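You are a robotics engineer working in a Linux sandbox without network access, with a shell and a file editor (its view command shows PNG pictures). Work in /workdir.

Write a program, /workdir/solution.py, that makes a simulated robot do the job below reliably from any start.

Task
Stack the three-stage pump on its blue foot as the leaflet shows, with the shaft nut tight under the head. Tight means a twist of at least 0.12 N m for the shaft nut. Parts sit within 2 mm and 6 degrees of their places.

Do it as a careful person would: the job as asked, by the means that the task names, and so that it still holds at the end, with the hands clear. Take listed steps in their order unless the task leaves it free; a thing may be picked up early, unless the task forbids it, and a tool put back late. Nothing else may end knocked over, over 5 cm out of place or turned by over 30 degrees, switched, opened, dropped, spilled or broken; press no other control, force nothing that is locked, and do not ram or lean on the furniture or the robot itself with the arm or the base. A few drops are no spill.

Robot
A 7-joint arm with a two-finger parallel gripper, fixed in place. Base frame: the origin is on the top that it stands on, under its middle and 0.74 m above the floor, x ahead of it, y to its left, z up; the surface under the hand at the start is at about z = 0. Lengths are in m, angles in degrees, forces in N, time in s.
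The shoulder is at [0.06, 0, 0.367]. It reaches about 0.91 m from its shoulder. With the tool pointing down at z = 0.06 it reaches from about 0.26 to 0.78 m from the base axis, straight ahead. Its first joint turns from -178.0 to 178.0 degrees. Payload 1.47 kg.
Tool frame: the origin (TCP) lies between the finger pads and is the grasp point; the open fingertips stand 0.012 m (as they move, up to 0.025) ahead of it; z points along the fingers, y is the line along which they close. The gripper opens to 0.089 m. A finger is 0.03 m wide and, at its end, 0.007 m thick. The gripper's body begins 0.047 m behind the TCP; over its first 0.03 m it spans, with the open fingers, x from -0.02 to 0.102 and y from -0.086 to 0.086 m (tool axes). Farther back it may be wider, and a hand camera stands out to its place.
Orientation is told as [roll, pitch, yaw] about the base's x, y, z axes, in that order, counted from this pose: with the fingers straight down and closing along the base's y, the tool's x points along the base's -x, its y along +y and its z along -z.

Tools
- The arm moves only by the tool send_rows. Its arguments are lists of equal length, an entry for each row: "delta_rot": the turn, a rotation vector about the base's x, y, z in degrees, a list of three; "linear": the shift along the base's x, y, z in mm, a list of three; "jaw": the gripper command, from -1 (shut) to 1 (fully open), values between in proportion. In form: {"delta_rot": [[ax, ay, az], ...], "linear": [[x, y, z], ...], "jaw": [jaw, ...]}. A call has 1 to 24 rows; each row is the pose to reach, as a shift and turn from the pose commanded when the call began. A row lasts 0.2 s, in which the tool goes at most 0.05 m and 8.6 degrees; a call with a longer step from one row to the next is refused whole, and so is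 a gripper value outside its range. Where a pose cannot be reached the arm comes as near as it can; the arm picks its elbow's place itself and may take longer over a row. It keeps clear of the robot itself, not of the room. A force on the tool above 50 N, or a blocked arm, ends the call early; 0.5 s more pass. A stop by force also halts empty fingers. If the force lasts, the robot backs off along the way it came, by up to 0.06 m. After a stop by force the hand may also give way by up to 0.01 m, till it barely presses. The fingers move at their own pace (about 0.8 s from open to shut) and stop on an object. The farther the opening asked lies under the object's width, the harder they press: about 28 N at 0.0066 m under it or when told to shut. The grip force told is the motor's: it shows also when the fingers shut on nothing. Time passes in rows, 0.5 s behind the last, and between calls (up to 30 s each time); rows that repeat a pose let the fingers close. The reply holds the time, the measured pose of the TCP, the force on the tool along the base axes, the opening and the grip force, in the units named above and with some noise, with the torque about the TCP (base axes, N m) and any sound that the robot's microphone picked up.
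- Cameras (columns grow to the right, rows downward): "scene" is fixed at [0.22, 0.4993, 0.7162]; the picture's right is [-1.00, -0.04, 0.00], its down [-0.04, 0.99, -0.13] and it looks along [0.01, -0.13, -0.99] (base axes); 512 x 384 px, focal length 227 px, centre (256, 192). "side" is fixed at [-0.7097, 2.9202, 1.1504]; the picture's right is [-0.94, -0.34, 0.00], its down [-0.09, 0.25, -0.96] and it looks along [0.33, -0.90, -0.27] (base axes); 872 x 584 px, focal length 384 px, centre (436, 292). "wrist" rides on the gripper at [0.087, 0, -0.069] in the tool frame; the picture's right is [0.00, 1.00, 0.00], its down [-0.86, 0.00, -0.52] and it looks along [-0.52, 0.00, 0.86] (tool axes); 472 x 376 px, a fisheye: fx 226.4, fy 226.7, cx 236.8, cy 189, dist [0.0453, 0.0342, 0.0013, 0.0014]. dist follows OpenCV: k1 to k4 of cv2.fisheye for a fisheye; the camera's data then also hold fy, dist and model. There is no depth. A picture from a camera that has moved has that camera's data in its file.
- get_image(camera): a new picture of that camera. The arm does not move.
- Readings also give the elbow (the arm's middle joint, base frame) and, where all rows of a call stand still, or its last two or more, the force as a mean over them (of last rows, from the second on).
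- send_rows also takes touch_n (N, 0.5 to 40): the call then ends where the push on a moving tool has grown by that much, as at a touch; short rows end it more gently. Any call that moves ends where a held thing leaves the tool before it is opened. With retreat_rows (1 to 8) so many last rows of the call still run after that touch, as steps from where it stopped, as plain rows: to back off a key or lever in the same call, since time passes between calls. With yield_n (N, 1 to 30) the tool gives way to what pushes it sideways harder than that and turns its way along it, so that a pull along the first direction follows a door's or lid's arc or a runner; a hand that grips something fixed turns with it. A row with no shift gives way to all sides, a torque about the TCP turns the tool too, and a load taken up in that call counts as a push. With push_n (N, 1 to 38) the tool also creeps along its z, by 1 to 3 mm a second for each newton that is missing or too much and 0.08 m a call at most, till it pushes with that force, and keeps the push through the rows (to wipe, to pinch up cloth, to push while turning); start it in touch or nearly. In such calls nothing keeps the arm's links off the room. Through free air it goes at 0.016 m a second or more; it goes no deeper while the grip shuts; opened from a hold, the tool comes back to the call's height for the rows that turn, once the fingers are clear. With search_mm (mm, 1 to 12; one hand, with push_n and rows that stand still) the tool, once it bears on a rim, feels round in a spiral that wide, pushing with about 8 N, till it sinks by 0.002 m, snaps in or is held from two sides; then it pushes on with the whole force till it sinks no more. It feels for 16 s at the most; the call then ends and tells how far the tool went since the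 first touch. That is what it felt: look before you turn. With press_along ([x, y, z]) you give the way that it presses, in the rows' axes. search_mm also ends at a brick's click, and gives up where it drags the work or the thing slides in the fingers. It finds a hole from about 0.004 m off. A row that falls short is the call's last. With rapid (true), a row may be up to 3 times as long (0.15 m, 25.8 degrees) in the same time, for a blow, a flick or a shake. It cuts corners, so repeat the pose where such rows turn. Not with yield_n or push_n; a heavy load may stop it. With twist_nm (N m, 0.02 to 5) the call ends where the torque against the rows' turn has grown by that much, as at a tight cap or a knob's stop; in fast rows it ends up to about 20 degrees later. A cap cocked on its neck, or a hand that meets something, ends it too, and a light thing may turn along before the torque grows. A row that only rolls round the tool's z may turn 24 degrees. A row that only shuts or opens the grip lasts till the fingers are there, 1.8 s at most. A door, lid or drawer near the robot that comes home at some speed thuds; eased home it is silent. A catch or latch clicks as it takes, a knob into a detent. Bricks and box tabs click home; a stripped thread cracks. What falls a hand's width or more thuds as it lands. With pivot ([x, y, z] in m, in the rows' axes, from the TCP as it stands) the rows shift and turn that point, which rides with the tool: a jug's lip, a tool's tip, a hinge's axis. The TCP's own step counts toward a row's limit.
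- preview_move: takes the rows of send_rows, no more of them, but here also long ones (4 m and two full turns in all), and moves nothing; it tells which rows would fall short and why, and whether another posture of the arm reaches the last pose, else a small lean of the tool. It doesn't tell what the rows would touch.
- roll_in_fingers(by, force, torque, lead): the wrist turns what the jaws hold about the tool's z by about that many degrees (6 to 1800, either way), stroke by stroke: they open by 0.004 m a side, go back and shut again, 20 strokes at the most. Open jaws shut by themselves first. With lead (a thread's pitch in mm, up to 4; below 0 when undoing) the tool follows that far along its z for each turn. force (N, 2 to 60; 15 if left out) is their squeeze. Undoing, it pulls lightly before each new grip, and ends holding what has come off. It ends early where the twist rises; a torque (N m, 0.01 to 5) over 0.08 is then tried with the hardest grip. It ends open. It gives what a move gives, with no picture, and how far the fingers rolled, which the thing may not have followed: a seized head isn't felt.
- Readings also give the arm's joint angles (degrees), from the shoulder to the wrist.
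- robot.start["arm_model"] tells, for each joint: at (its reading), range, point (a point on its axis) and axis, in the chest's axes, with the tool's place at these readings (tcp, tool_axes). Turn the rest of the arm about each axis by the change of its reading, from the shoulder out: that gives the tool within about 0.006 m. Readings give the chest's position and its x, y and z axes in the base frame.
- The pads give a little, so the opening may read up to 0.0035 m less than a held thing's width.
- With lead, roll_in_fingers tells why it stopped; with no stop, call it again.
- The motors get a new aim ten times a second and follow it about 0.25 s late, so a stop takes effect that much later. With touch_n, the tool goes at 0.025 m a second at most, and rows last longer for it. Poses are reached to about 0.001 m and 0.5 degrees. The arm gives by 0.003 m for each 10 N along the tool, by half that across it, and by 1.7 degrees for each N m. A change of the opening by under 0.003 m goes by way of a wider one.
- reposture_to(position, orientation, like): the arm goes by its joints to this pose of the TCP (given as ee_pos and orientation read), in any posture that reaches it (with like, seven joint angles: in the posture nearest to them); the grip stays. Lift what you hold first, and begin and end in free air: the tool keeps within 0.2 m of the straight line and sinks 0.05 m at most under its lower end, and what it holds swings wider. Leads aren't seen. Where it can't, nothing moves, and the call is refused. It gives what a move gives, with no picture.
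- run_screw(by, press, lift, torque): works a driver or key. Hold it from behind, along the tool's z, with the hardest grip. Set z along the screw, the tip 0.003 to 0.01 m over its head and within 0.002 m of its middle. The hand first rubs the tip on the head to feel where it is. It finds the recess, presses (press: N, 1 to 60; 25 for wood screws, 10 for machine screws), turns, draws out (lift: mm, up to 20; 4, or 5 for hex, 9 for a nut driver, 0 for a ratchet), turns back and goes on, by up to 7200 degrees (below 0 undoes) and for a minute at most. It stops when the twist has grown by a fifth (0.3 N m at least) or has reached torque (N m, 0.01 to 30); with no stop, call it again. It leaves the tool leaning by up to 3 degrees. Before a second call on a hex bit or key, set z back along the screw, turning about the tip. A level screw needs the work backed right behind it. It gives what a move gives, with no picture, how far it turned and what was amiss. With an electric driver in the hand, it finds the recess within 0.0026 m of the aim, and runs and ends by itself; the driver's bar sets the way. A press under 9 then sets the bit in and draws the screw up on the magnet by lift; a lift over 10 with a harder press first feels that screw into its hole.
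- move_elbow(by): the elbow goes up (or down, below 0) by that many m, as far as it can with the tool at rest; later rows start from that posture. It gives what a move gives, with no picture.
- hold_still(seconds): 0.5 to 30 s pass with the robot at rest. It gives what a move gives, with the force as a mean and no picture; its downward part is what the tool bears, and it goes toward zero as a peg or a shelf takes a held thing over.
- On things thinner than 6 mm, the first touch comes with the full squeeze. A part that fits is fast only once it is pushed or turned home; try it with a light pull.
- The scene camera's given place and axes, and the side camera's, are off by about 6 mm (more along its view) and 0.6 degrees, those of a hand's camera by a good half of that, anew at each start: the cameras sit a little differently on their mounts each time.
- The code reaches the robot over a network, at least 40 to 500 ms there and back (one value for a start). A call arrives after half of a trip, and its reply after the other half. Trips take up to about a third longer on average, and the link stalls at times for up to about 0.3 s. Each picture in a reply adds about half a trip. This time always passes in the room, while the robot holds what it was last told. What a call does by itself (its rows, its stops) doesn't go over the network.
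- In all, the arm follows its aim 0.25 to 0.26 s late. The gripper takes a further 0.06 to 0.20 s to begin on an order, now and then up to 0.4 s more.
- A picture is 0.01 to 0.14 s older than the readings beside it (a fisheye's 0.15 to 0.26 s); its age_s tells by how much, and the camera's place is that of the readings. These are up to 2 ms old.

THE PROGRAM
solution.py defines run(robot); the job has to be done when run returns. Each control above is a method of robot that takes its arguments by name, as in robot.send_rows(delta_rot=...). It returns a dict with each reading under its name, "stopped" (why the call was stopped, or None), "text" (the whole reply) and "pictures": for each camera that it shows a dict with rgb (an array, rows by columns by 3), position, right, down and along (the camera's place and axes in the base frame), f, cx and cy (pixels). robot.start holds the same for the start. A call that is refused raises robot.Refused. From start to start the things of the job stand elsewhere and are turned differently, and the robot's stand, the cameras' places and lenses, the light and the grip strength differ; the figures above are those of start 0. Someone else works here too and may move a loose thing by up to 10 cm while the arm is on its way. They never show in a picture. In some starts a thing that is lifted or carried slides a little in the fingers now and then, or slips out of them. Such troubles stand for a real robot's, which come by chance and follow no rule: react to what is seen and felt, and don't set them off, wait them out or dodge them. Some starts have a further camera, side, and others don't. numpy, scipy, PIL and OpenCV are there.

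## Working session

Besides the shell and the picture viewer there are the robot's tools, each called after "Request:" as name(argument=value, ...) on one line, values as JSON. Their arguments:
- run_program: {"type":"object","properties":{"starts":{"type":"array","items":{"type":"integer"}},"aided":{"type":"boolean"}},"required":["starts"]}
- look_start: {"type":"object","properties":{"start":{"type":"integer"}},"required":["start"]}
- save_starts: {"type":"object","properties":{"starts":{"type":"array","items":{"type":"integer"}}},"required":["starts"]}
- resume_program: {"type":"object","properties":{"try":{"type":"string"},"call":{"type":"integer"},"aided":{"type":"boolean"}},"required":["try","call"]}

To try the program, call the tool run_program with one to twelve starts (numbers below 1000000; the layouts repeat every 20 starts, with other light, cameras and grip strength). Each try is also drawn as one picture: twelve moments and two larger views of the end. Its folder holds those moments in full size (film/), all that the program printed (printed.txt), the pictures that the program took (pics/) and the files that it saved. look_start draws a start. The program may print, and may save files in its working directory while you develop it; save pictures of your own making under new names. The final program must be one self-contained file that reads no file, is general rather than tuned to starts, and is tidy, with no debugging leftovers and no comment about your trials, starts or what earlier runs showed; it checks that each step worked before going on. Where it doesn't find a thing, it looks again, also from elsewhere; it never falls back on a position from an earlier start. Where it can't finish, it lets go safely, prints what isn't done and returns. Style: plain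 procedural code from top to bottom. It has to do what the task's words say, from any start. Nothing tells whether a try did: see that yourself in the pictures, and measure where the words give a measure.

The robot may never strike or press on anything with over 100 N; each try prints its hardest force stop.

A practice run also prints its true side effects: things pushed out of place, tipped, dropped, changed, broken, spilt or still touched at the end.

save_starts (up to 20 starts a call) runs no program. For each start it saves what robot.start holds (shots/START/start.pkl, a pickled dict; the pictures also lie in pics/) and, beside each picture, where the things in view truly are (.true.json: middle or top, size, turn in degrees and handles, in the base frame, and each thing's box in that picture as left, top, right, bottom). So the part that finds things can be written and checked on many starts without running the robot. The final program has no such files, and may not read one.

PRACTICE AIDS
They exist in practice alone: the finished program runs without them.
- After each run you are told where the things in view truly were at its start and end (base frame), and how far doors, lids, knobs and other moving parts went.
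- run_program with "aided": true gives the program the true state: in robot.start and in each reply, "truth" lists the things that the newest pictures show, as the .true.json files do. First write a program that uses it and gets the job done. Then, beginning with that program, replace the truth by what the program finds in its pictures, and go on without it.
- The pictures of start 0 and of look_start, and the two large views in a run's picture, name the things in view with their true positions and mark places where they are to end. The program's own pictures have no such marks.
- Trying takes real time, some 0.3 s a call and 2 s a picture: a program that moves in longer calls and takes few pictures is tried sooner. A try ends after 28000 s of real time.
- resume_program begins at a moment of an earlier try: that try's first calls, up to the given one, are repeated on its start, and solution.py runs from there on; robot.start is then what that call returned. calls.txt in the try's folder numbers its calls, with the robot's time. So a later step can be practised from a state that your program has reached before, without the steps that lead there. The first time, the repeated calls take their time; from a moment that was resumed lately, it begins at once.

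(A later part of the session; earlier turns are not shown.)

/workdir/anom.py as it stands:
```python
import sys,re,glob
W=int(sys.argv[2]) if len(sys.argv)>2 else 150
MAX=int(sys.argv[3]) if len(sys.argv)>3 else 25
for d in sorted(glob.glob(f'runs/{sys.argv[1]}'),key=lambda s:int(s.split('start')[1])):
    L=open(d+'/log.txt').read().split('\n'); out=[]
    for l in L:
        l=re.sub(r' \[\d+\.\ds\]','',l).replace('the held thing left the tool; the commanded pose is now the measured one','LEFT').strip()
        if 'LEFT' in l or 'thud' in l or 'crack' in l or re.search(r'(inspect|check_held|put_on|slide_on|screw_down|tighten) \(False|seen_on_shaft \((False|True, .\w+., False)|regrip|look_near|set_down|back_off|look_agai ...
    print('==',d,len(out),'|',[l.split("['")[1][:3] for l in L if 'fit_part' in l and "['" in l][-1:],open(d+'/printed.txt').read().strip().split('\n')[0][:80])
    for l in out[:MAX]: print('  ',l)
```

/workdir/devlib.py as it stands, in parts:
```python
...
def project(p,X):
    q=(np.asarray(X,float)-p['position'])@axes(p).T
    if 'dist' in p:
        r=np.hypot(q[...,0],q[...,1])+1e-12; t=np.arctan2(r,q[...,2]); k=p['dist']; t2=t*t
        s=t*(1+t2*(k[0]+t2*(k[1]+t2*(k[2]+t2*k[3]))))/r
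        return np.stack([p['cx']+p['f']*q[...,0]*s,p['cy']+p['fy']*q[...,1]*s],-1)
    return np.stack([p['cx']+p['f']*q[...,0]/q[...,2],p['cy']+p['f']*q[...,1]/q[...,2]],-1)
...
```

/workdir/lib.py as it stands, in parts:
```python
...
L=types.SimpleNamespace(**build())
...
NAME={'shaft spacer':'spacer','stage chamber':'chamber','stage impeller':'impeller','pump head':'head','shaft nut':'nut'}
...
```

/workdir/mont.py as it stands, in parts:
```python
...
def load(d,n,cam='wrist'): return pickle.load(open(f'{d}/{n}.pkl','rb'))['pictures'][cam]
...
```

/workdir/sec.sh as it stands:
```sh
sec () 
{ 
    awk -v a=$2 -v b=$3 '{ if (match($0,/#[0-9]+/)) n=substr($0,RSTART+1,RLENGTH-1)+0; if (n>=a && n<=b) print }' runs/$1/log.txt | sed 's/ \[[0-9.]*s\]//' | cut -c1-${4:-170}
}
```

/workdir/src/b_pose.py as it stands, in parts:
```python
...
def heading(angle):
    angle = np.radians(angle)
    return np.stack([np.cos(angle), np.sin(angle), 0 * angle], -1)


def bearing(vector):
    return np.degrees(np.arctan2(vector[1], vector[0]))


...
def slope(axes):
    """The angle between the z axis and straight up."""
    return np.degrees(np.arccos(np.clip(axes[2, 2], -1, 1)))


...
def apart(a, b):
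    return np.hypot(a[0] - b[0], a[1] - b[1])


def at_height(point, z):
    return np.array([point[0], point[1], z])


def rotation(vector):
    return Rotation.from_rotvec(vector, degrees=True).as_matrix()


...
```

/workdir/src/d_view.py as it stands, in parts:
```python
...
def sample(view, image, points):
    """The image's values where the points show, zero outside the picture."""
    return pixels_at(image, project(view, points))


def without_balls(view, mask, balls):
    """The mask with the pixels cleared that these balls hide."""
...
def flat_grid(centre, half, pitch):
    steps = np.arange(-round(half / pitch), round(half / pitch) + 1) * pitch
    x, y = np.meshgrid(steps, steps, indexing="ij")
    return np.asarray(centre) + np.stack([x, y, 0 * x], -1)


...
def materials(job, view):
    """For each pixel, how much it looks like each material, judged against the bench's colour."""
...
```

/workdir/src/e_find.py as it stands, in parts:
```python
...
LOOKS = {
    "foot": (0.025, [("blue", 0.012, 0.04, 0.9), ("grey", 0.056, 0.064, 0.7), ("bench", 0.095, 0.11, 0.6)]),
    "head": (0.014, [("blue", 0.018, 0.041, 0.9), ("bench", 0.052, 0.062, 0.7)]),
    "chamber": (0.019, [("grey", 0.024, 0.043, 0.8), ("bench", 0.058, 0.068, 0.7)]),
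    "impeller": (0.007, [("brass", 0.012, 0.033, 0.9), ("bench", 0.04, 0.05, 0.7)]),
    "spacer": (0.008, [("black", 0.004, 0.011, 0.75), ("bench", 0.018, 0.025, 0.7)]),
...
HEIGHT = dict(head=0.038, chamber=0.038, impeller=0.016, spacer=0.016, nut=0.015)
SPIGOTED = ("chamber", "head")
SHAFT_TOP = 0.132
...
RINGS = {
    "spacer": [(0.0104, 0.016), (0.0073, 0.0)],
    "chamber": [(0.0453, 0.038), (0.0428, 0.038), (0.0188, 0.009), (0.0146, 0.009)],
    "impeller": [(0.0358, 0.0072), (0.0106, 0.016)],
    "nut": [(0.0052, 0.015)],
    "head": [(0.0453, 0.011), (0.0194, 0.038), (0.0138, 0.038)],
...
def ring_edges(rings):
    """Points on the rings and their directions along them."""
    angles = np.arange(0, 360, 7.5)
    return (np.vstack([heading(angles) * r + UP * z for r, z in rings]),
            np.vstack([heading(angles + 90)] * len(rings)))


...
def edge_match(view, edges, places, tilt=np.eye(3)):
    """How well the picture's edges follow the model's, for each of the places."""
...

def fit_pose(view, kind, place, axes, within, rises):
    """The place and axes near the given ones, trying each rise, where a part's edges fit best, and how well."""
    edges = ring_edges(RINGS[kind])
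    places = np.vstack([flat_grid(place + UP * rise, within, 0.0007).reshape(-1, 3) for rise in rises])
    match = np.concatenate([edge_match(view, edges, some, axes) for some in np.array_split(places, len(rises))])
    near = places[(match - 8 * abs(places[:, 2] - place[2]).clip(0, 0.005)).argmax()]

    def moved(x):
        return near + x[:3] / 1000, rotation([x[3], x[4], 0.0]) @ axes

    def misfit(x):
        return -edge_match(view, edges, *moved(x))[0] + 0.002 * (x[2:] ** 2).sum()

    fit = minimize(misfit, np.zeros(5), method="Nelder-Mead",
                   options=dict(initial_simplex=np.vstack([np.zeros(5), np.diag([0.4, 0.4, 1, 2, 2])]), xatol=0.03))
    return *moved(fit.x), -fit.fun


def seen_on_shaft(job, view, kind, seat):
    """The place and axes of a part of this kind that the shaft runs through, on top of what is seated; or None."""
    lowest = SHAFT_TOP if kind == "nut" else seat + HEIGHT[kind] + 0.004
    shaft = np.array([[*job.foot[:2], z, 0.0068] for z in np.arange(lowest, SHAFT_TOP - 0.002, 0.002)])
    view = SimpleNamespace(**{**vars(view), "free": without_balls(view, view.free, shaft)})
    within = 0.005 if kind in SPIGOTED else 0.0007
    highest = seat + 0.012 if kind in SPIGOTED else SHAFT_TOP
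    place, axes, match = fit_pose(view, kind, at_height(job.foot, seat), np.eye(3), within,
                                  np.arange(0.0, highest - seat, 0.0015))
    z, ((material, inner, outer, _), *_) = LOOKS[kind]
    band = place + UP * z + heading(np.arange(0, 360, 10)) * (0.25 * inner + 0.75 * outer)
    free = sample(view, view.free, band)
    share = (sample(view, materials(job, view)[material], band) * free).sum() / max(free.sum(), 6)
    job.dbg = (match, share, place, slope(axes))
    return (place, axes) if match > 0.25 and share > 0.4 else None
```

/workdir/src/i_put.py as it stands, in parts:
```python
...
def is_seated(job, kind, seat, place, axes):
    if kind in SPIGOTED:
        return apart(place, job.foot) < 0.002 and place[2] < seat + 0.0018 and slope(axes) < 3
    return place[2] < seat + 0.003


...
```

Request:
run_program(starts=[0,1,8,10,12,13,14,15], aided=true)

```text
start 0: the program ran to its end; ended at 900 s after 517 calls; force stops 0; side effects: none; picture: runs/021_start0/film.png
truly, at the start (base frame, m): shaft spacer middle [0.441, 0.343, 0.008], turned -147.0 degrees; stage chamber middle [0.149, 0.392, 0.019], turned -137.0 degrees; stage impeller middle [0.484, 0.272, 0.008], turned 98.0 degrees; shaft spacer middle [0.348, 0.634, 0.008], turned 90.0 degrees; stage chamber middle [0.475, 0.578, 0.019], turned 128.0 degrees; stage impeller middle [0.278, -0.054, 0.008], turned -73.0 degrees; shaft spacer middle [0.404, 0.4, 0.008], turned 31.0 degrees; stage chamber middle [0.31, 0.408, 0.019], turned -153.0 degrees; stage impeller middle [0.457, 0.152, 0.008], turned -159.0 degrees; pump head middle [0.192, 0.127, 0.019], turned 67.0 degrees; shaft nut middle [0.362, -0.077, 0.008], turned -78.0 degrees
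truly, at the end (base frame, m): stage chamber middle [0.33, 0.265, 0.079], turned -168.0 degrees; stage impeller middle [0.33, 0.265, 0.047], turned 88.0 degrees; stage chamber middle [0.33, 0.265, 0.111], turned 114.0 degrees; stage impeller middle [0.33, 0.265, 0.111], turned 31.0 degrees; stage chamber middle [0.33, 0.265, 0.047], turned -166.0 degrees; pump head middle [0.33, 0.265, 0.143], turned -9.0 degrees; shaft nut middle [0.33, 0.265, 0.126], turned -76.0 degrees; leaflet middle [0.648, 0.286, 0.133], turned -92.0 degrees
calls 517 previews 77

start 1: the program ran to its end; ended at 890 s after 496 calls; force stops 0; side effects: none; picture: runs/021_start1/film.png
truly, at the start (base frame, m): shaft spacer middle [0.311, -0.272, 0.008], turned -7.0 degrees; stage chamber middle [0.16, -0.548, 0.019], turned 90.0 degrees; stage impeller middle [0.381, -0.376, 0.008], turned 83.0 degrees; shaft spacer middle [0.3, -0.468, 0.008], turned -143.0 degrees; stage chamber middle [0.199, -0.759, 0.019], turned -98.0 degrees; stage impeller middle [0.156, -0.437, 0.008], turned -73.0 degrees; shaft spacer middle [0.362, -0.216, 0.008], turned 111.0 degrees; stage chamber middle [0.339, -0.626, 0.019], turned 106.0 degrees; stage impeller middle [0.331, 0.092, 0.008], turned -92.0 degrees; pump head middle [0.219, 0.03, 0.019], turned 82.0 degrees; shaft nut middle [0.358, -0.502, 0.008], turned -133.0 degrees; leaflet middle [-0.045, -0.458, 0.133], turned 93.0 degrees
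truly, at the end (base frame, m): stage chamber middle [0.27, -0.365, 0.047], turned 108.0 degrees; stage impeller middle [0.27, -0.365, 0.047], turned 89.0 degrees; stage chamber middle [0.27, -0.366, 0.079], turned -79.0 degrees; stage impeller middle [0.27, -0.365, 0.111], turned -92.0 degrees; stage chamber middle [0.27, -0.366, 0.111], turned 112.0 degrees; pump head middle [0.27, -0.367, 0.143], turned -76.0 degrees; shaft nut middle [0.27, -0.365, 0.126], turned 178.0 degrees; leaflet middle [-0.045, -0.458, 0.133], turned 93.0 degrees
calls 496 previews 57

start 8: the program ran to its end; ended at 840 s after 484 calls; force stops 0; side effects: none; picture: runs/021_start8/film.png
truly, at the start (base frame, m): shaft spacer middle [0.482, 0.427, 0.008], turned 89.0 degrees; stage chamber middle [0.297, 0.41, 0.019], turned 103.0 degrees; stage impeller middle [0.416, 0.138, 0.008], turned -34.0 degrees; shaft spacer middle [0.673, 0.284, 0.008], turned -1.0 degrees; stage chamber middle [0.172, 0.454, 0.019], turned -84.0 degrees; stage impeller middle [0.596, 0.222, 0.008], turned -176.0 degrees; shaft spacer middle [0.692, 0.161, 0.008], turned -29.0 degrees; stage chamber middle [0.172, 0.195, 0.019], turned 67.0 degrees; stage impeller middle [0.766, 0.265, 0.008], turned 171.0 degrees; pump head middle [0.768, 0.432, 0.019], turned -24.0 degrees; shaft nut middle [0.558, 0.374, 0.008], turned 129.0 degrees
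truly, at the end (base frame, m): stage chamber middle [0.435, 0.33, 0.047], turned 85.0 degrees; stage chamber middle [0.435, 0.33, 0.079], turned -117.0 degrees; stage chamber middle [0.436, 0.33, 0.111], turned 4.0 degrees; stage impeller middle [0.435, 0.33, 0.111], turned -179.0 degrees; pump head middle [0.436, 0.33, 0.143], turned -14.0 degrees; shaft nut middle [0.435, 0.33, 0.126], turned 100.0 degrees; leaflet middle [0.512, 0.635, 0.133], turned -5.0 degrees
calls 484 previews 49

start 10: the program ran to its end; ended at 879 s after 482 calls; force stops 0; side effects: none; picture: runs/021_start10/film.png
truly, at the start (base frame, m): shaft spacer middle [0.351, 0.275, 0.008], turned 133.0 degrees; stage chamber middle [0.253, -0.112, 0.019], turned 143.0 degrees; stage impeller middle [0.314, -0.236, 0.008], turned -111.0 degrees; shaft spacer middle [0.472, 0.153, 0.008], turned -9.0 degrees; stage chamber middle [0.349, 0.448, 0.019], turned 76.0 degrees; stage impeller middle [0.557, -0.007, 0.008], turned -130.0 degrees; shaft spacer middle [0.277, 0.128, 0.008], turned -67.0 degrees; stage chamber middle [0.178, 0.252, 0.019], turned -10.0 degrees; stage impeller middle [0.733, -0.068, 0.008], turned -11.0 degrees; pump head middle [0.575, -0.26, 0.019], turned -51.0 degrees; shaft nut middle [0.603, 0.068, 0.008], turned -179.0 degrees
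truly, at the end (base frame, m): stage chamber middle [0.4, 0.067, 0.111], turned -132.0 degrees; stage chamber middle [0.4, 0.068, 0.079], turned 30.0 degrees; stage chamber middle [0.4, 0.068, 0.047], turned -80.0 degrees; stage impeller middle [0.4, 0.067, 0.111], turned 12.0 degrees; pump head middle [0.4, 0.067, 0.143], turned -12.0 degrees; shaft nut middle [0.4, 0.067, 0.126], turned 177.0 degrees; leaflet middle [0.623, 0.278, 0.133], turned -49.0 degrees
calls 482 previews 63

start 12: the program ran to its end; ended at 799 s after 452 calls; force stops 0; side effects: none; picture: runs/021_start12/film.png
truly, at the start (base frame, m): shaft spacer middle [0.357, 0.112, 0.008], turned 92.0 degrees; stage chamber middle [0.242, 0.455, 0.019], turned -179.0 degrees; stage impeller middle [0.501, 0.47, 0.008], turned -92.0 degrees; shaft spacer middle [0.37, 0.206, 0.008], turned 31.0 degrees; stage chamber middle [0.104, 0.437, 0.019], turned 147.0 degrees; stage impeller middle [0.759, 0.391, 0.008], turned 95.0 degrees; shaft spacer middle [0.204, 0.164, 0.008], turned 114.0 degrees; stage chamber middle [0.108, 0.251, 0.019], turned 27.0 degrees; stage impeller middle [0.626, 0.347, 0.008], turned 133.0 degrees; pump head middle [0.785, 0.24, 0.019], turned -137.0 degrees; shaft nut middle [0.249, 0.369, 0.008], turned -79.0 degrees
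truly, at the end (base frame, m): stage chamber middle [0.385, 0.33, 0.047], turned 156.0 degrees; stage chamber middle [0.386, 0.33, 0.111], turned 107.0 degrees; stage impeller middle [0.385, 0.33, 0.111], turned 122.0 degrees; stage chamber middle [0.385, 0.33, 0.079], turned 69.0 degrees; pump head middle [0.385, 0.33, 0.143], turned -109.0 degrees; shaft nut middle [0.385, 0.33, 0.126], turned 24.0 degrees; leaflet middle [0.41, 0.641, 0.133], turned -2.0 degrees
calls 452 previews 58

start 13: the program ran to its end; ended at 853 s after 437 calls; force stops 0; side effects: none; picture: runs/021_start13/film.png
truly, at the start (base frame, m): shaft spacer middle [0.609, 0.33, 0.008], turned -11.0 degrees; stage chamber middle [0.389, 0.357, 0.019], turned -180.0 degrees; stage impeller middle [0.687, 0.314, 0.008], turned -102.0 degrees; shaft spacer middle [0.563, 0.325, 0.008], turned 23.0 degrees; stage chamber middle [0.267, 0.221, 0.019], turned 39.0 degrees; stage impeller middle [0.74, 0.075, 0.008], turned 118.0 degrees; shaft spacer middle [0.609, 0.209, 0.008], turned 144.0 degrees; stage chamber middle [0.289, 0.029, 0.019], turned 132.0 degrees; stage impeller middle [0.48, 0.007, 0.008], turned 64.0 degrees; pump head middle [0.874, 0.141, 0.019], turned -77.0 degrees; shaft nut middle [0.597, 0.281, 0.008], turned -10.0 degrees
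truly, at the end (base frame, m): stage chamber middle [0.485, 0.23, 0.047], turned 159.0 degrees; stage chamber middle [0.486, 0.23, 0.079], turned 19.0 degrees; stage impeller middle [0.485, 0.23, 0.111], turned 121.0 degrees; stage chamber middle [0.486, 0.229, 0.111], turned 108.0 degrees; stage impeller middle [0.485, 0.23, 0.047], turned 119.0 degrees; pump head middle [0.486, 0.229, 0.143], turned -58.0 degrees; shaft nut middle [0.485, 0.23, 0.126], turned -34.0 degrees; leaflet middle [0.578, 0.539, 0.133], turned -4.0 degrees
calls 437 previews 55

start 14: the program ran to its end; ended at 1218 s after 700 calls; force stops 0; side effects: none; picture: runs/021_start14/film.png
truly, at the start (base frame, m): shaft spacer middle [0.193, -0.192, 0.008], turned -83.0 degrees; stage chamber middle [0.465, 0.018, 0.019], turned 75.0 degrees; stage impeller middle [0.606, -0.083, 0.008], turned -114.0 degrees; shaft spacer middle [0.347, -0.101, 0.008], turned 129.0 degrees; stage chamber middle [0.193, 0.103, 0.019], turned 162.0 degrees; stage impeller middle [0.765, -0.363, 0.008], turned -45.0 degrees; shaft spacer middle [0.306, -0.225, 0.008], turned -133.0 degrees; stage chamber middle [0.242, -0.046, 0.019], turned -15.0 degrees; stage impeller middle [0.747, -0.19, 0.008], turned 106.0 degrees; pump head middle [0.652, -0.435, 0.019], turned -13.0 degrees; shaft nut middle [0.552, -0.394, 0.008], turned 22.0 degrees; leaflet middle [0.651, 0.106, 0.133], turned -46.0 degrees
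truly, at the end (base frame, m): stage chamber middle [0.47, -0.145, 0.047], turned 54.0 degrees; stage impeller middle [0.47, -0.145, 0.047], turned -107.0 degrees; stage chamber middle [0.471, -0.145, 0.111], turned 43.0 degrees; stage impeller middle [0.47, -0.145, 0.111], turned -45.0 degrees; stage chamber middle [0.47, -0.145, 0.079], turned -73.0 degrees; pump head middle [0.47, -0.145, 0.143], turned 5.0 degrees; shaft nut middle [0.47, -0.145, 0.126], turned 40.0 degrees; leaflet middle [0.651, 0.106, 0.133], turned -46.0 degrees
calls 700 previews 91

start 15: the program ran to its end; ended at 913 s after 505 calls; force stops 0; side effects: none; picture: runs/021_start15/film.png
truly, at the start (base frame, m): shaft spacer middle [0.288, 0.285, 0.008], turned 0.0 degrees; stage chamber middle [0.215, 0.385, 0.019], turned 111.0 degrees; stage impeller middle [0.342, 0.456, 0.008], turned -177.0 degrees; shaft spacer middle [0.454, 0.229, 0.008], turned 141.0 degrees; stage chamber middle [0.278, 0.109, 0.019], turned -31.0 degrees; stage impeller middle [0.59, 0.387, 0.008], turned -150.0 degrees; shaft spacer middle [0.49, 0.293, 0.008], turned -39.0 degrees; stage chamber middle [0.185, 0.243, 0.019], turned 5.0 degrees; stage impeller middle [0.557, 0.085, 0.008], turned 42.0 degrees; pump head middle [0.736, 0.355, 0.019], turned -113.0 degrees; shaft nut middle [0.784, 0.229, 0.008], turned 134.0 degrees; leaflet middle [0.344, 0.629, 0.133], turned 0.0 degrees
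truly, at the end (base frame, m): stage chamber middle [0.385, 0.33, 0.047], turned 87.0 degrees; stage impeller middle [0.385, 0.33, 0.047], turned 177.0 degrees; stage chamber middle [0.386, 0.329, 0.111], turned -50.0 degrees; stage chamber middle [0.385, 0.329, 0.079], turned -41.0 degrees; stage impeller middle [0.385, 0.33, 0.111], turned 61.0 degrees; pump head middle [0.386, 0.33, 0.143], turned -95.0 degrees; shaft nut middle [0.385, 0.33, 0.126], turned -66.0 degrees; leaflet middle [0.344, 0.629, 0.133], turned 0.0 degrees
calls 505 previews 70
```

```bash
cd /workdir; python3 anom.py '021_start*' 190 22; cat > t_sv.py <<'E'
from lib import *
import sys
tiles=[]
for s in (0,1,8,10,12,13):
    fs=sorted(glob.glob(f'runs/021_start{s}/sv_*.pkl'))[:2]
    col=[]
    for f in fs:
        d=pickle.load(open(f,'rb')); v=d['view']
        u,w=L.project(v,d['foot']+L.UP*0.035).round().astype(int)
        col.append(cv2.resize(v.lens['rgb'][w-35:w+35,u-30:u+30],None,fx=4,fy=4,interpolation=cv2.INTER_CUBIC))
    tiles.append(np.vstack(col))
cv2.imwrite('tmp/m.png',np.hstack(tiles)[:,:,::-1])
E
python3 t_sv.py
```

```text
== runs/021_start0 5 | ['hea'] calls 517 previews 77
   #59 t76 seen_on_shaft (False, 'spacer', False, [0.36, 0.0], [0.2, 0.4, -0.8], (2.4), [])
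   #90 t127 seen_on_shaft (False, 'spacer', False, [0.69, 0.2], [-0.9, -2.5, 0.5], (3.0), [([-0.3, -0.9, 0.0], 0, -174.0)])
   #325 t483 inspect (False, [474.9, 579.0], None, 'TRUE [400.0, 533.0, 19.0] yaw 126.0 tilt 0', [46.3, 52.2, 1.8, 99.7, -16.8, -12.0, 10.3])
   #325 t483 plan_grip None
   #356 t520 look_again [('hea', 0.197, 0.13, 9.0), ('cha', 0.4, 0.529, 6.0), ('imp', 0.279, -0.047, 6.0), ('nut', 0.361, -0.075, 6.0)]
== runs/021_start1 5 | ['hea'] calls 496 previews 57
   #51 t69 seen_on_shaft (False, 'spacer', False, [0.37, 0.0], [-0.3, -0.2, 0.2], (1.3), [])
   #82 t120 seen_on_shaft (False, 'spacer', False, [0.64, 0.14], [-3.2, 0.7, -0.1], (0.6), [([-0.7, -0.2, 0.0], 0, -20.0)])
   #139 t208 inspect (False, [156.7, -436.6], (46.8), 'TRUE [136.0, -383.0, 8.0] yaw -73.0 tilt 0', [-55.9, 37.5, -10.2, 153.7, 17.4, -47.4, 14.4])
   #301 t466 plan_grip None
   #331 t503 look_again [('nut', 0.359, -0.503, 18.0), ('cha', 0.342, -0.625, 4.0), ('hea', 0.219, 0.024, 3.0), ('imp', 0.14, -0.383, 1.0)]
== runs/021_start8 7 | ['hea'] calls 484 previews 49
   #54 t76 seen_on_shaft (False, 'spacer', False, [0.38, 0.0], [0.7, 0.1, -0.3], (1.6), [])
   #84 t127 seen_on_shaft (False, 'spacer', False, [0.74, 0.16], [-2.0, -2.0, -0.2], (1.1), [([-0.2, 0.4, 0.0], 0, 16.0)])
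   #259 t384 slide_on (False, [0.087, (41.297)])
   #277 t411 plan_grip None
   #308 t448 look_again [('imp', 0.765, 0.266, 23.3), ('nut', 0.559, 0.375, 22.0), ('hea', 0.767, 0.431, 16.9), ('cha', 0.149, 0.181, 9.0)]
   #311 t456 plan_grip None
   #338 t488 look_again [('nut', 0.558, 0.375, 26.0), ('imp', 0.765, 0.266, 23.3), ('hea', 0.767, 0.431, 16.9), ('cha', 0.168, 0.193, 15.0)]
== runs/021_start10 4 | ['hea'] calls 482 previews 63
   #54 t75 seen_on_shaft (False, 'spacer', False, [0.33, 0.0], [0.6, -0.2, -0.5], (2.8), [])
   #85 t123 seen_on_shaft (False, 'spacer', False, [0.61, 0.25], [-2.3, -1.1, 0.6], (4.5), [([0.2, -0.7, 0.0], 0, -4.0)])
   #99 t147 inspect (False, [253.3, -112.2], None, 'TRUE [204.0, -58.0, 19.0] yaw 139.0 tilt 0', [10.4, -57.6, -128.2, 170.1, -88.3, 15.7, -44.2])
   #107 t160 inspect (False, [156.5, 270.0], None, 'TRUE [178.0, 252.0, 19.0] yaw -10.0 tilt 0', [56.4, 3.6, -6.1, 165.3, 117.5, 34.2, -164.0])
== runs/021_start12 3 | ['hea'] calls 452 previews 58
   #54 t73 seen_on_shaft (False, 'spacer', False, [0.4, 0.0], [0.6, 0.3, -0.7], (1.8), [])
   #84 t123 seen_on_shaft (False, 'spacer', False, [0.77, 0.19], [-2.4, -2.1, 0.6], (2.0), [([-0.2, 0.5, 0.0], 0, 42.0)])
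   #156 t228 inspect (False, [357.2, 110.4], None, 'TRUE [286.0, 142.0, 8.0] yaw 106.0 tilt 0', [101.7, -46.8, -115.9, 167.4, -165.7, 41.3, 112.6])
== runs/021_start13 1 | ['hea'] calls 437 previews 55
   #54 t88 seen_on_shaft (False, 'spacer', False, [0.42, 0.0], [0.6, 0.0, -0.3], (1.7), [])
== runs/021_start14 22 | ['hea'] calls 700 previews 91
   #52 t75 seen_on_shaft (False, 'spacer', False, [0.38, 0.0], [1.1, 0.1, 0.2], (2.0), [])
   #63 stop  [('out of reach', "row 1 (row 1: the arm would meet the robot's body; short by 0.004 m and 0.0 degrees)")] [299.5, -220.4, 76.9] [-0.6, 0.1, 0.1] 0.0359
   #73 t104 put_on (False, [0.023])
   #83 t116 look_near [('spa', 0.346, -0.102, 12.0), ('spa', 0.192, -0.194, 7.0), ('spa', 0.277, -0.253, 1.3), ([0.193, -0.192, 0.008], 0), ([0.347, -0.101, 0.008], 0), ([0.279, -0.253, 0.011],
   #113 t170 seen_on_shaft (False, 'spacer', False, [0.78, 0.16], [-3.1, 0.4, 2.6], (2.0), [([0.2, 0.7, 0.0], 0, 159.0)])
   #252 t377 slide_on (False, [0.055, (-19.567)])
   #266 t405 slide_on (False, [0.055, (-19.567)])
   #267 t406 put_on (False, [0.055])
   #272 t419 set_down (True, [])
   #295 t459 slide_on (False, [0.055, (-19.567)])
   #309 t487 slide_on (False, [0.055, (-19.567)])
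   #310 t488 put_on (False, [0.055])
   #315 t500 set_down (True, [])
   #362 t564 put_on (False, [0.055])
   #368 t571 look_near [('spa', 0.192, -0.193, 8.0), ('spa', 0.376, -0.29, 1.0), ([0.193, -0.192, 0.008], 0), ([0.377, -0.289, 0.008], 180)]
   #418 stop  [('out of reach', "row 16 (row 16: the arm would meet the robot's body; short by 0.009 m and 0.0 degrees)")] [319.8, -128.5, 184.6] [-0.4, 0.7, -1.4] 0.007
   #418 t648 put_on (False, [0.06])
   #423 t660 set_down (True, [])
   #471 row 10: LEFT [] [595.6, -161.8, 157.2] [0.3, -1.1, 2.0] 0.0
   #471 t740 put_on (False, [0.071])
   #477 t746 look_near [('imp', 0.763, -0.361, 11.0), ('imp', 0.662, -0.171, 1.0), ([0.47, -0.145, 0.047], 0), ([0.765, -0.363, 0.008], 0), ([0.663, -0.171, 0.008], 0)]
   #700 stop  [('out of reach', 'row 1 (row 1: joint 4 at its end (1 is at the shoulder); short by 0.02 m and 0.0 degrees)')] [382.7, -115.9, 182.3] [0.2, -0.1, -0.1] 0.0545
== runs/021_start15 5 | ['hea'] calls 505 previews 70
   #54 t82 seen_on_shaft (False, 'spacer', False, [0.42, 0.0], [0.8, 0.1, -0.0], (2.1), [])
   #86 t141 seen_on_shaft (False, 'spacer', False, [0.65, 0.12], [-1.7, -1.6, 0.2], (1.9), [([-0.5, 1.3, 0.0], 0, -8.0)])
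   #244 t361 inspect (False, [590.7, 386.1], (30.9), 'TRUE [618.0, 447.0, 8.0] yaw -149.0 tilt 0', [15.6, 50.7, 15.8, 111.8, -19.7, -18.2, -8.5])
   #334 t499 slide_on (False, [0.092, (45.371)])
   #409 t615 set_down (True, [])
```

View /workdir/tmp/m.png

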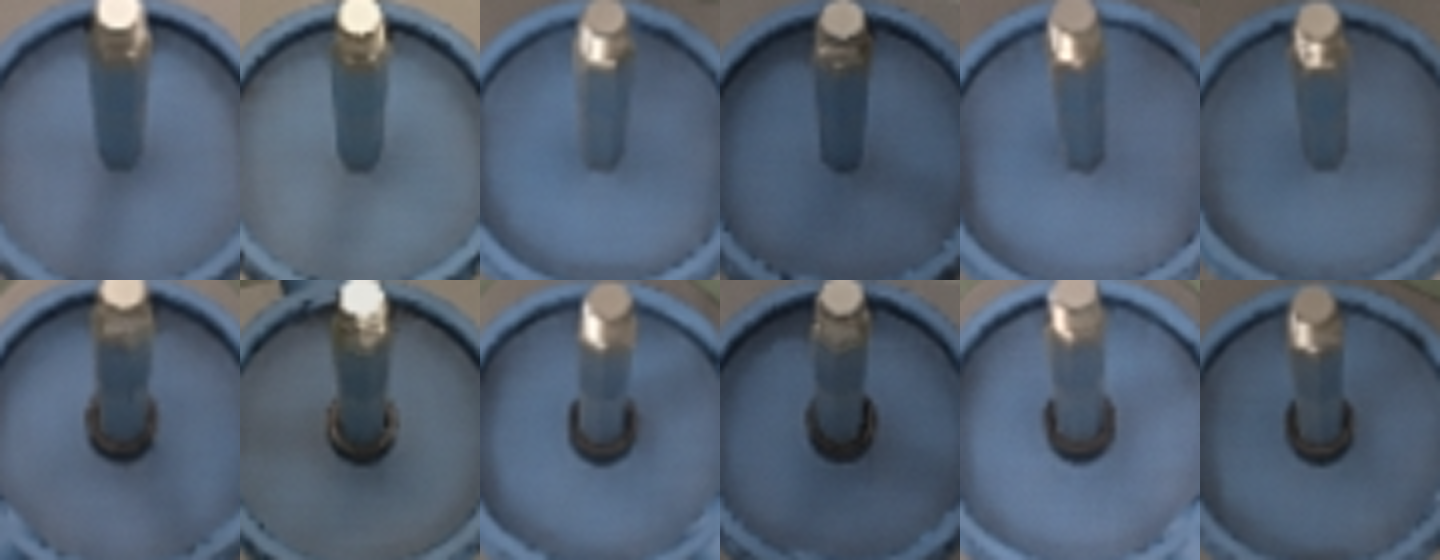

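```bash
cd /workdir; . ./sec.sh; sec 021_start14 55 84 230; echo; sec 021_start14 225 272 200 | grep -v settle; echo; sec 021_start14 330 368 200 | grep -v settle
```

```text
    #55 reposture_to {'position': [0.4999353329367688, -0.09464091522071422, 0.42], 'orientation': [0.0, 0.0, 167.8592960366759], 'like': [-12.140703963324134, -5, 0, 110, 0, 75, 0]} {'stopped': None, 'ee_pos': [0.4999, -0.094, 0.
      pv row 17 (row 17: joint 5 at its end (1 is at the shoulder); short by 0.008 m and 0.0 degrees; no clear posture reaches the last pos
#57 t84 plan_grip ('spacer', [306.1, -225.3], 'r', (0.33), 'turn', 0, (40, 0), 14)
#60 t89 inspect (True, [304.8, -225.7], None, 'TRUE [306.0, -225.0, 8.0] yaw -133.0 tilt 0', [-51.8, 43.7, 7.9, 171.1, 1.8, -74.4, -7.0])
#62 t92 settle ([0.0, 0.1, -0.1], [-0.1, 0.1, -0.2])
    #63 stop  [('out of reach', "row 1 (row 1: the arm would meet the robot's body; short by 0.004 m and 0.0 degrees)")] [299.5, -220.4, 76.9] [-0.6, 0.1, 0.1] 0.0359
#64 t93 pick None
#65 t93 plan_grip ('spacer', [304.8, -225.7], 'r', (0.33), 'turn', 15, (40, 0), 2)
#68 t96 inspect (True, [304.8, -225.6], None, 'TRUE [306.0, -225.0, 8.0] yaw -133.0 tilt 0', [-50.5, 42.1, -8.9, 169.7, -25.0, -70.8, -11.2])
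#68 t96 settle ([0.1, -0.3, 0.4], [-0.0, -0.1, 0.5])
#71 t101 settle ([-0.0, -0.1, -0.2], [-0.0, -0.1, -0.1])
#73 t104 pick off [-14.5, 0.0, 28.9] centre [304.6, -225.2, 59.1] tiltvec [-0.4, 0.4] flats 59.9 w 0.0113
#73 t104 put_on (False, [0.023])
#83 t116 look_near [('spa', 0.346, -0.102, 12.0), ('spa', 0.192, -0.194, 7.0), ('spa', 0.277, -0.253, 1.3), ([0.193, -0.192, 0.008], 0), ([0.347, -0.101, 0.008], 0), ([0.279, -0.253, 0.011], 90)]

#229 t336 pick None
#230 t336 plan_grip ('spacer', [277.4, -255.7], 'r', (0.34), 'turn', 45, (40, 0), 2)
#233 t339 inspect (True, [278.7, -256.0], None, 'TRUE [279.0, -256.0, 10.0] yaw -79.0 tilt 90', [-74.1, 38.2, -13.8, 155.0, -72.0, -51.3, -13.6])
#240 t349 pick off [-15.0, 0.0, 28.9] centre [278.4, -255.7, 59.0] tiltvec [-0.3, -0.1] flats 0.7 w 0.0208
#241 t349 low_route True
#241 t349 plan_placing (0, 12)
#244 t353 check_held (True, 0.27, 'off [-18.0, -0.8, 28.6] centre [467.0, -143.7, 151.3] tiltvec [-0.9, 0.4] flats 45.3 w 0.0208', 'TRUE [467.0, -145.0, 156.0] yaw -110.0 tilt 90')
    #247 row 8: TOUCHo [] [467.2, -145.0, 163.5] [-0.8, 0.3, 0.9] 0.0208
#247 t358 lower (False, 'for', 108.0, [1.5, -0.0, 129.9])
#248 t363 wriggle ([-0.5, 0.1, 129.8], [1.0, -0.9, 3.1])
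    #249 row 3: TOUCHo [] [464.6, -144.9, 163.4] [-1.1, 0.1, 0.8] 0.0208
#249 t364 lower (False, 'for', 108.0, [-0.9, 0.2, 129.9])
#250 t370 wriggle ([0.3, 0.0, 129.7], [0.0, 0.6, 2.0])
    #251 row 3: TOUCHo [] [465.4, -144.9, 163.4] [-0.3, 0.9, 1.7] 0.0208
#251 t371 lower (False, 'for', 108.0, [-0.2, 0.4, 129.9])
#252 t377 wriggle ([0.4, -0.8, 129.5], [0.0, 0.6, 2.3])
#252 t377 slide_on (False, [0.055, (-19.567)])
#253 t378 low_route False
#254 t378 plan_placing (0, 1)
#257 t380 check_held (True, 0.26, 'off [-18.9, 0.2, 28.1] centre [468.6, -146.0, 153.5] tiltvec [0.9, -0.1] flats 45.3 w 0.0208', 'TRUE [470.0, -146.0, 158.0] yaw -114.0 tilt 89')
    #261 row 7: TOUCHo [] [467.0, -145.1, 163.4] [0.1, 0.0, 0.0] 0.0208
#261 t386 lower (False, 'for', 108.0, [0.6, -0.8, 129.7])
#262 t391 wriggle ([-0.3, 0.6, 129.5], [0.2, 0.2, 3.2])
    #263 row 3: TOUCHo [] [465.8, -143.5, 163.2] [-1.9, -0.4, 1.9] 0.0208
#263 t392 lower (False, 'for', 108.0, [-0.7, 0.8, 129.5])
#264 t398 wriggle ([0.7, -0.1, 129.5], [-1.2, 0.3, 6.1])
    #265 row 3: TOUCHo [] [466.7, -144.2, 163.1] [-1.5, -0.3, 1.4] 0.0203
#265 t399 lower (False, 'for', 108.0, [0.4, 0.0, 129.4])
#266 t405 wriggle ([0.4, 0.3, 129.4], [0.0, -0.7, 1.9])
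#266 t405 slide_on (False, [0.055, (-19.567)])
#267 t406 put_on (False, [0.055])
    #270 row 21: TOUCH [] [375.4, -303.2, 31.2] [-0.3, 0.5, 1.2] 0.0203
#270 t414 lower (False, 'for', -6.0, [-91.8, -160.2, -2.5])
#272 t419 set_down (True, [])

#330 t517 inspect (True, [374.1, -311.3], None, 'TRUE [377.0, -306.0, 10.0] yaw -132.0 tilt 90', [-74.4, 46.1, 0.5, 119.1, -107.0, -41.8, 22.4])
#337 t527 pick None
    #340 reposture_to {'position': [0.4047199994035401, -0.28925442435894266, 0.42], 'orientation': [0.0, 0.0, 140.0], 'like': [-40.0, -5, 0, 110, 0, 75, 0]} {'stopped': None, 'ee_pos': [0.4045, -0.28
#341 t536 plan_grip ('spacer', [374.1, -311.3], 'r', (0.44), 'turn', 0, (40, 0), 11)
#344 t540 inspect (True, [379.2, -310.2], None, 'TRUE [380.0, -309.0, 10.0] yaw -165.0 tilt 90', [-41.8, 37.3, -3.5, 155.7, -2.3, -53.1, 2.6])
#351 t550 pick None
#352 t550 plan_grip ('spacer', [379.2, -310.2], 'r', (0.45), 'turn', -45, (40, 0), 10)
#355 t554 inspect (True, [377.6, -309.1], None, 'TRUE [379.0, -310.0, 10.0] yaw -165.0 tilt 90', [-6.4, 41.5, -8.1, 134.3, 82.0, -33.9, -6.1])
#362 t564 pick off [-15.0, 0.0, 29.0] centre [378.0, -308.7, 58.7] tiltvec [-0.5, -0.4] flats 59.6 w 0.0
#362 t564 put_on (False, [0.055])
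#368 t571 look_near [('spa', 0.192, -0.193, 8.0), ('spa', 0.376, -0.29, 1.0), ([0.193, -0.192, 0.008], 0), ([0.377, -0.289, 0.008], 180)]
```

```bash
cd /workdir; . ./sec.sh; sec 021_start8 243 345 210 | grep -v 'settle\|pv '; echo; sec 021_start15 320 345 200; echo;  sec 021_start15 385 425 200 | grep -v settle
```

```text
#246 t357 pick off [-0.6, 0.0, 28.1] centre [482.8, 425.5, 57.9] tiltvec [0.0, 0.0] flats 60.0 w 0.0208
#246 t357 low_route False
#247 t357 plan_placing (0, 10)
#250 t361 check_held (True, 0.48, 'off [5.8, 0.6, 23.7] centre [439.7, 332.8, 158.3] tiltvec [-2.4, -1.6] flats 10.9 w 0.0208', 'TRUE [435.0, 329.0, 154.0] yaw 39.0 tilt 0')
    #254 row 5: TOUCHo [] [431.2, 327.0, 160.1] [0.4, 0.5, 0.7] 0.0208
#254 t365 lower (False, 'for', 108.0, [-0.0, 0.1, 136.2])
#255 t370 wriggle ([0.6, 0.8, 136.1], [-0.2, -0.1, 4.5])
    #256 row 3: TOUCHo [] [431.4, 328.0, 159.9] [0.0, -0.2, -0.3] 0.0208
#256 t372 lower (False, 'for', 108.0, [0.2, 1.1, 136.0])
#257 t377 wriggle ([-0.2, -0.2, 134.9], [-0.6, 0.0, 4.0])
    #258 row 3: TOUCHo [] [430.8, 326.5, 158.7] [-0.4, 0.4, 0.0] 0.0208
#258 t378 lower (False, 'for', 108.0, [-0.4, -0.4, 134.8])
#259 t384 wriggle ([-0.4, 0.1, 134.7], [0.0, -1.0, 2.7])
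#259 t384 slide_on (False, [0.087, (41.297)])
#260 t385 low_route False
#261 t385 plan_placing (0, 1)
#264 t387 check_held (True, 0.43, 'off [4.8, 0.2, 23.5] centre [434.7, 329.2, 154.2] tiltvec [0.3, -0.9] flats 10.7 w 0.0208', 'TRUE [430.0, 326.0, 151.0] yaw 39.0 tilt 5')
    #266 row 4: TOUCHo [] [432.6, 327.6, 158.7] [-0.4, -0.5, 0.2] 0.0208
#266 t390 lower (False, 'for', 108.0, [0.2, 0.1, 134.9])
#267 t395 wriggle ([1.7, 2.2, 127.7], [3.2, 4.4, 2.4])
#268 t398 lower (True, 'for', 108.0, [3.8, 3.2, 109.0])
#269 t399 lower (True, 'for', 96.0, [3.8, 3.1, 96.2])
    #270 row 7: TOUCHo [] [435.9, 330.4, 114.4] [0.5, 0.3, 0.0] 0.0208
#270 t401 lower (False, 'for', 84.0, [3.7, 3.1, 90.7])
#270 t401 slide_on (True, [0.087, (41.297)])
#271 t403 put_on (True, [0.087])
   STACK spacer [-0.2, -0.6, 95.0] tilt 0 yaw 38.0
#277 t411 seen_on_shaft (True, 'spacer', True, [0.47, 0.99], [-0.4, -0.7, -0.0], (1.6), [([-0.2, -0.6, 0.0], 0, 38.0)])
#277 t411 fit_part (False, ['spacer', 0.087])
#277 t411 plan_grip None
SNAP noplan call 277
#308 t448 look_again [('imp', 0.765, 0.266, 23.3), ('nut', 0.559, 0.375, 22.0), ('hea', 0.767, 0.431, 16.9), ('cha', 0.149, 0.181, 9.0)]
#308 t448 pick None
    #311 reposture_to {'position': [0.4047199994035401, -0.28925442435894266, 0.42], 'orientation': [0.0, 0.0, 140.0], 'like': [-40.0, -5, 0, 110, 0, 75, 0]} {'stopped': None, 'ee_pos': [0.405, -0.2894, 0.4197]
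#311 t456 plan_grip None
#338 t488 look_again [('nut', 0.558, 0.375, 26.0), ('imp', 0.765, 0.266, 23.3), ('hea', 0.767, 0.431, 16.9), ('cha', 0.168, 0.193, 15.0)]
#338 t488 pick None
    #341 reposture_to {'position': [0.28500000000000003, 0.3897114317029974, 0.42], 'orientation': [0.0, 0.0, -120.00000000000001], 'like': [60.0, -5, 0, 110, 0, 75, 0]} {'stopped': None, 'ee_pos': [0.286, 0.38
#342 t495 plan_grip ('chamber', [168.0, 192.7], 'r', (0.22), 'turn', 45, (40, 1), 12)
#345 t500 inspect (True, [173.0, 193.9], None, 'TRUE [172.0, 195.0, 19.0] yaw 67.0 tilt 0', [94.4, -63.1, -126.2, 170.8, -87.7, 23.3, -47.7])

#322 t479 check_held (True, 0.98, 'off [-27.1, -42.0, 39.7] centre [384.6, 326.9, 162.5] tiltvec [0.9, -1.1] flats 35.5 w 0.0057', 'TRUE [384.0, 328.0, 162.0] yaw -52.0 tilt 2')
#324 t482 settle ([0.0, -0.4, -0.2], [-0.1, -0.2, 0.1])
#325 t485 lower (True, 'for', 101.0, [-0.7, 0.5, 100.9])
#328 t488 settle ([0.4, -0.7, -0.4], [0.0, 0.2, 0.1])
    #329 row 7: TOUCHo [] [411.5, 298.0, 146.0] [1.4, -1.2, -0.3] 0.0048
#329 t490 lower (False, 'for', 89.0, [0.2, 0.3, 97.1])
#330 t495 wriggle ([0.8, -0.0, 95.8], [2.1, -1.3, 2.5])
   STACK chamber [-1.5, 0.3, 113.0] tilt 3 yaw -51.0
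   STACK chamber [-1.5, 0.3, 79.0] tilt 0 yaw -42.0
#332 t496 check_held (True, 1.0, 'off [-28.7, -43.2, 39.8] centre [384.7, 329.4, 113.7] tiltvec [0.7, -0.5] flats 35.1 w 0.0048', 'TRUE [384.0, 330.0, 113.0] yaw -51.0 tilt 3')
#334 t499 settle ([-0.8, 0.0, -0.1], [0.1, -0.1, 0.1])
#334 t499 slide_on (False, [0.092, (45.371)])
#335 t502 low_route False
#336 t502 plan_placing (0, 1)
#339 t504 check_held (True, 0.94, 'off [-29.8, -42.7, 40.8] centre [385.8, 329.8, 164.1] tiltvec [-0.3, 0.7] flats 35.2 w 0.0048', 'TRUE [385.0, 331.0, 164.0] yaw -50.0 tilt 3')
#341 t506 settle ([0.0, 0.2, -0.2], [0.1, -0.0, 0.1])
#342 t509 lower (True, 'for', 101.0, [-0.9, 0.3, 101.3])
#345 t512 settle ([0.6, -0.0, 0.1], [0.1, -0.0, 0.1])

#388 t580 seen_on_shaft (True, 'impeller', True, [0.64, 1.0], [-0.1, -0.3, -1.4], (1.6), [([-0.5, 0.3, -0.0], 0, 65.0)])
#388 t580 fit_part (False, ['impeller', 0.103])
    #391 reposture_to {'position': [0.33874931469999964, 0.3532687639096904, 0.42], 'orientation': [0.0, 0.0, -128.2754650576697], 'like': [51.724534942330344, -5, 0, 110, 0, 75, 0]} {'stopped': None,
#392 t585 plan_grip ('nut', [788.6, 232.1], 'r', (0.76), 'turn', 0, (40, 0), 20)
#395 t591 inspect (True, [784.0, 228.0], (14.8), 'TRUE [784.0, 229.0, 8.0] yaw 134.0 tilt 0', [18.7, 62.3, 0.4, 83.5, 9.7, -6.1, -9.1])
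#395 t591 pick None
#396 t591 plan_grip ('nut', [784.0, 228.0], 'r', (0.76), 'turn', 27, (40, 0), 4)
#399 t595 inspect (True, [784.6, 228.3], (14.6), 'TRUE [784.0, 229.0, 8.0] yaw 134.0 tilt 0', [-9.6, 68.5, 32.5, 80.2, -10.5, 6.0, -38.4])
#404 t604 pick off [-14.3, 0.0, 29.1] centre [785.6, 228.8, 57.5] tiltvec [0.5, -0.2] flats 15.1 w 0.0165
    #407 row 20: TOUCH [] [592.5, 149.6, 31.6] [-0.4, 0.5, 0.6] 0.0165
#407 t611 lower (False, 'for', -6.0, [212.8, -174.9, 0.1])
#409 t615 set_down (True, [])
    #412 reposture_to {'position': [0.49331942230495557, 0.12138483535145399, 0.42], 'orientation': [0.0, 0.0, -164.35096139295575], 'like': [15.649038607044226, -5, 0, 110, 0, 75, 0]} {'stopped': Non
#413 t624 plan_grip ('nut', [598.3, 154.4], 'r', (0.56), 'turn', 0, (0, 0), 12)
#416 t629 inspect (True, [598.9, 153.3], (11.9), 'TRUE [598.0, 153.0, 8.0] yaw 133.0 tilt 0', [15.4, 39.2, 0.6, 106.8, -0.7, 33.8, 0.3])
#416 t629 pick None
#417 t629 plan_grip ('nut', [598.9, 153.3], 'r', (0.56), 'turn', 26, (0, 0), 4)
#420 t632 inspect (True, [599.1, 153.8], (12.3), 'TRUE [598.0, 153.0, 8.0] yaw 133.0 tilt 0', [10.3, 40.1, 6.0, 105.7, -6.6, 34.7, -21.8])
```

```bash
cd /workdir; python3 - <<'E'
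import re
s=open('src/e_find.py').read()
a=s.index('def fit_pose'); 
s=s[:a]+'''def fit_pose(view, kind, place, axes, within, rises):
    """The place and axes near the given ones, trying each rise, where a part's edges fit best, and how well."""
    edges = ring_edges(RINGS[kind])

    def strain(places):
        return 0.1 * ((places - place)[..., :2] ** 2).sum(-1) / within ** 2 + 8 * abs(places - place)[..., 2].clip(0, 0.005)

    places = np.vstack([flat_grid(place + UP * rise, within, 0.0007).reshape(-1, 3) for rise in rises])
    match = np.concatenate([edge_match(view, edges, some, axes) for some in np.array_split(places, len(rises))])
    near = places[(match - strain(places)).argmax()]

    def moved(x):
        return near + x[:3] / 1000, rotation([x[3], x[4], 0.0]) @ axes

    def misfit(x):
        return -edge_match(view, edges, *moved(x))[0] + strain(moved(x)[0]) + 0.002 * (x[2:] ** 2).sum()

    fit = minimize(misfit, np.zeros(5), method="Nelder-Mead",
                   options=dict(initial_simplex=np.vstack([np.zeros(5), np.diag([0.4, 0.4, 1, 2, 2])]), xatol=0.03))
    return *moved(fit.x), edge_match(view, edges, *moved(fit.x))[0]


def seen_on_shaft(job, view, kind, seat):
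    """The place and axes of a part of this kind that the shaft runs through, on top of what is seated; or None."""
    lowest = SHAFT_TOP if kind == "nut" else seat + HEIGHT[kind] + 0.004
    shaft = np.array([[*job.foot[:2], z, 0.0068] for z in np.arange(lowest, SHAFT_TOP - 0.002, 0.002)])
    view = SimpleNamespace(**{**vars(view), "free": without_balls(view, view.free, shaft)})
    within = 0.005 if kind in SPIGOTED else 0.001
    highest = seat + 0.012 if kind in SPIGOTED else SHAFT_TOP
    place, axes, match = fit_pose(view, kind, at_height(job.foot, seat), np.eye(3), within,
                                  np.arange(0.0, highest - seat, 0.0015))
    z, ((material, inner, outer, _), *_) = LOOKS[kind]
    band = place + UP * HEIGHT[kind] + heading(np.arange(0, 360, 10)) * (0.25 * inner + 0.75 * outer)
    if kind != "spacer":
        band += UP * (z - HEIGHT[kind])
    free = sample(view, view.free, band)
    share = (sample(view, materials(job, view)[material], band) * free).sum() / max(free.sum(), 6)
    job.dbg = (match, share, place, slope(axes))
    return (place, axes) if match > 0.25 and share > 0.4 else None
'''
open('src/e_find.py','w').write(s)
E
cat > t_sv.py <<'E'
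from lib import *
import collections,sys
R=collections.defaultdict(list)
for run in sorted(glob.glob('runs/02[1-9]_start*')):
    for f in sorted(glob.glob(run+'/sv_*.pkl')):
        d=pickle.load(open(f,'rb')); v=d['view']
        job=L.SimpleNamespace(foot=d['foot'],bench=d['bench'])
        def there(k,s): return any(NAME.get(t['name'])==k and L.apart(t['centre'],d['foot'])<0.004 and abs(t['centre'][2]-s-L.HEIGHT[k]/2)<0.002 for t in d['truth'])
        i=L.STEPS.index((d['kind'],d['seat']))
        for k,s in L.STEPS[i:i+2]:
            r=L.seen_on_shaft(job,v,k,s); m,sh,p,sl=job.dbg
            R[(k,s if k=='spacer' else 0,there(k,s))].append([m,sh,L.apart(p,d['foot'])*1e3,(p[2]-s)*1e3,sl,r is not None,r is not None and L.is_seated(job,k,s,*r)])
np.set_printoptions(precision=2,suppress=True,linewidth=150)
for k in sorted(R): a=np.array(R[k],float); print(k,len(a),'min',a.min(0)[:5],'max',a.max(0)[:5],a[:,5:].sum(0))
E
python3 t_sv.py
```

```text
('chamber', 0, False) 32 min [ 0.14  0.    0.17 -1.21  0.  ] max [0.3  0.83 3.44 0.03 2.39] [12.  5.]
('chamber', 0, True) 24 min [ 0.85  0.92  0.19 -1.68  0.05] max [1.21 1.   1.17 0.   1.08] [24. 24.]
('head', 0, False) 8 min [ 0.27  0.    0.24 -4.4   0.2 ] max [ 0.49  0.    1.48 -0.08  4.52] [0. 0.]
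('head', 0, True) 8 min [ 0.69  1.    0.03 -1.04  0.25] max [ 0.77  1.    1.31 -0.    1.22] [8. 8.]
('impeller', 0, False) 24 min [0.27 0.   0.01 0.05 0.06] max [ 0.37  0.    0.22 34.21  2.99] [0. 0.]
('impeller', 0, True) 24 min [ 0.49  1.    0.05 -1.49  0.28] max [0.8  1.   0.28 1.06 2.36] [24. 24.]
('nut', 0, False) 8 min [ 0.26  0.08  0.05 -2.28  0.29] max [0.52 0.19 0.25 0.07 2.94] [0. 0.]
('nut', 0, True) 8 min [ 0.68  0.91  0.1  -1.11  1.38] max [1.14 0.98 0.27 1.33 3.68] [8. 8.]
('spacer', 0.023, False) 8 min [ 0.35  0.    0.06 -0.17  0.5 ] max [0.42 0.   0.21 1.79 3.55] [0. 0.]
('spacer', 0.023, True) 8 min [ 0.21  0.42  0.09 -3.43  0.42] max [0.64 0.83 0.61 2.27 3.88] [7. 7.]
('spacer', 0.055, False) 8 min [ 0.46  0.21  0.03 -0.97  0.61] max [0.69 0.31 0.28 0.22 2.88] [0. 0.]
('spacer', 0.055, True) 8 min [ 0.42  0.76  0.08 -0.42  1.06] max [0.6  0.96 0.32 1.28 2.22] [8. 8.]
('spacer', 0.087, False) 8 min [ 0.48  0.19  0.12 -1.69  2.43] max [ 0.69  0.37  0.36 -0.05  3.93] [0. 0.]
('spacer', 0.087, True) 8 min [ 0.42  0.66  0.1  -0.22  0.19] max [0.6  0.99 0.18 1.54 3.25] [8. 8.]
```

```bash
cd /workdir; cat > t_sv2.py <<'E'
from lib import *
import collections,sys
R=collections.defaultdict(list)
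for run in sorted(glob.glob('runs/02[1-9]_start*')):
    for f in sorted(glob.glob(run+'/sv_*.pkl')):
        d=pickle.load(open(f,'rb')); v=d['view']
        job=L.SimpleNamespace(foot=d['foot'],bench=d['bench'])
        def there(k,s): return any(NAME.get(t['name'])==k and L.apart(t['centre'],d['foot'])<0.004 and abs(t['centre'][2]-s-L.HEIGHT[k]/2)<0.002 for t in d['truth'])
        i=L.STEPS.index((d['kind'],d['seat']))
        for k,s in L.STEPS[i:i+2]:
            if k!='spacer': continue
            toward=L.bearing(v.position-d['foot']); ang=toward+np.arange(-100,101,10)
            def ring(r,z,img): return L.sample(v,img,L.at_height(d['foot'],s+z)+L.heading(ang)*r)
            light=v.colour[...,2].copy(); M=L.materials(job,v)
            R[(s,there(k,s))].append([ring(0.0095,0.016,M['black']).mean(),ring(0.0104,0.012,M['black']).mean(),np.mean(ring(0.016,0.0,light)-ring(0.0095,0.016,light)),np.median(ring(0.016,0.0,light)-ring(0.0104,0.012,light)),np.median(ring(0.0095,0.016,light))-d['bench'][2]])
np.set_printoptions(precision=2,suppress=True,linewidth=150)
for k in sorted(R): a=np.array(R[k],float); print(k,len(a),'min',a.min(0),'max',a.max(0))
E
python3 t_sv2.py
```

```text
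(0.023, False) 8 min [ 0.    0.    0.13  0.04 -0.33] max [ 0.    0.    0.17  0.13 -0.15]
(0.023, True) 8 min [ 0.52  0.06  0.43  0.47 -1.01] max [ 0.79  0.39  0.64  0.67 -0.66]
(0.055, False) 8 min [ 0.2   0.01  0.26  0.08 -0.24] max [0.3  0.08 0.48 0.17 0.24]
(0.055, True) 8 min [ 0.75  0.58  0.73  0.74 -0.87] max [ 0.95  0.77  1.07  1.32 -0.64]
(0.087, False) 8 min [ 0.2   0.08  0.25  0.09 -0.35] max [0.4  0.29 0.52 0.24 0.14]
(0.087, True) 8 min [ 0.65  0.6   0.72  0.61 -0.98] max [ 0.99  0.83  0.95  1.22 -0.51]
```

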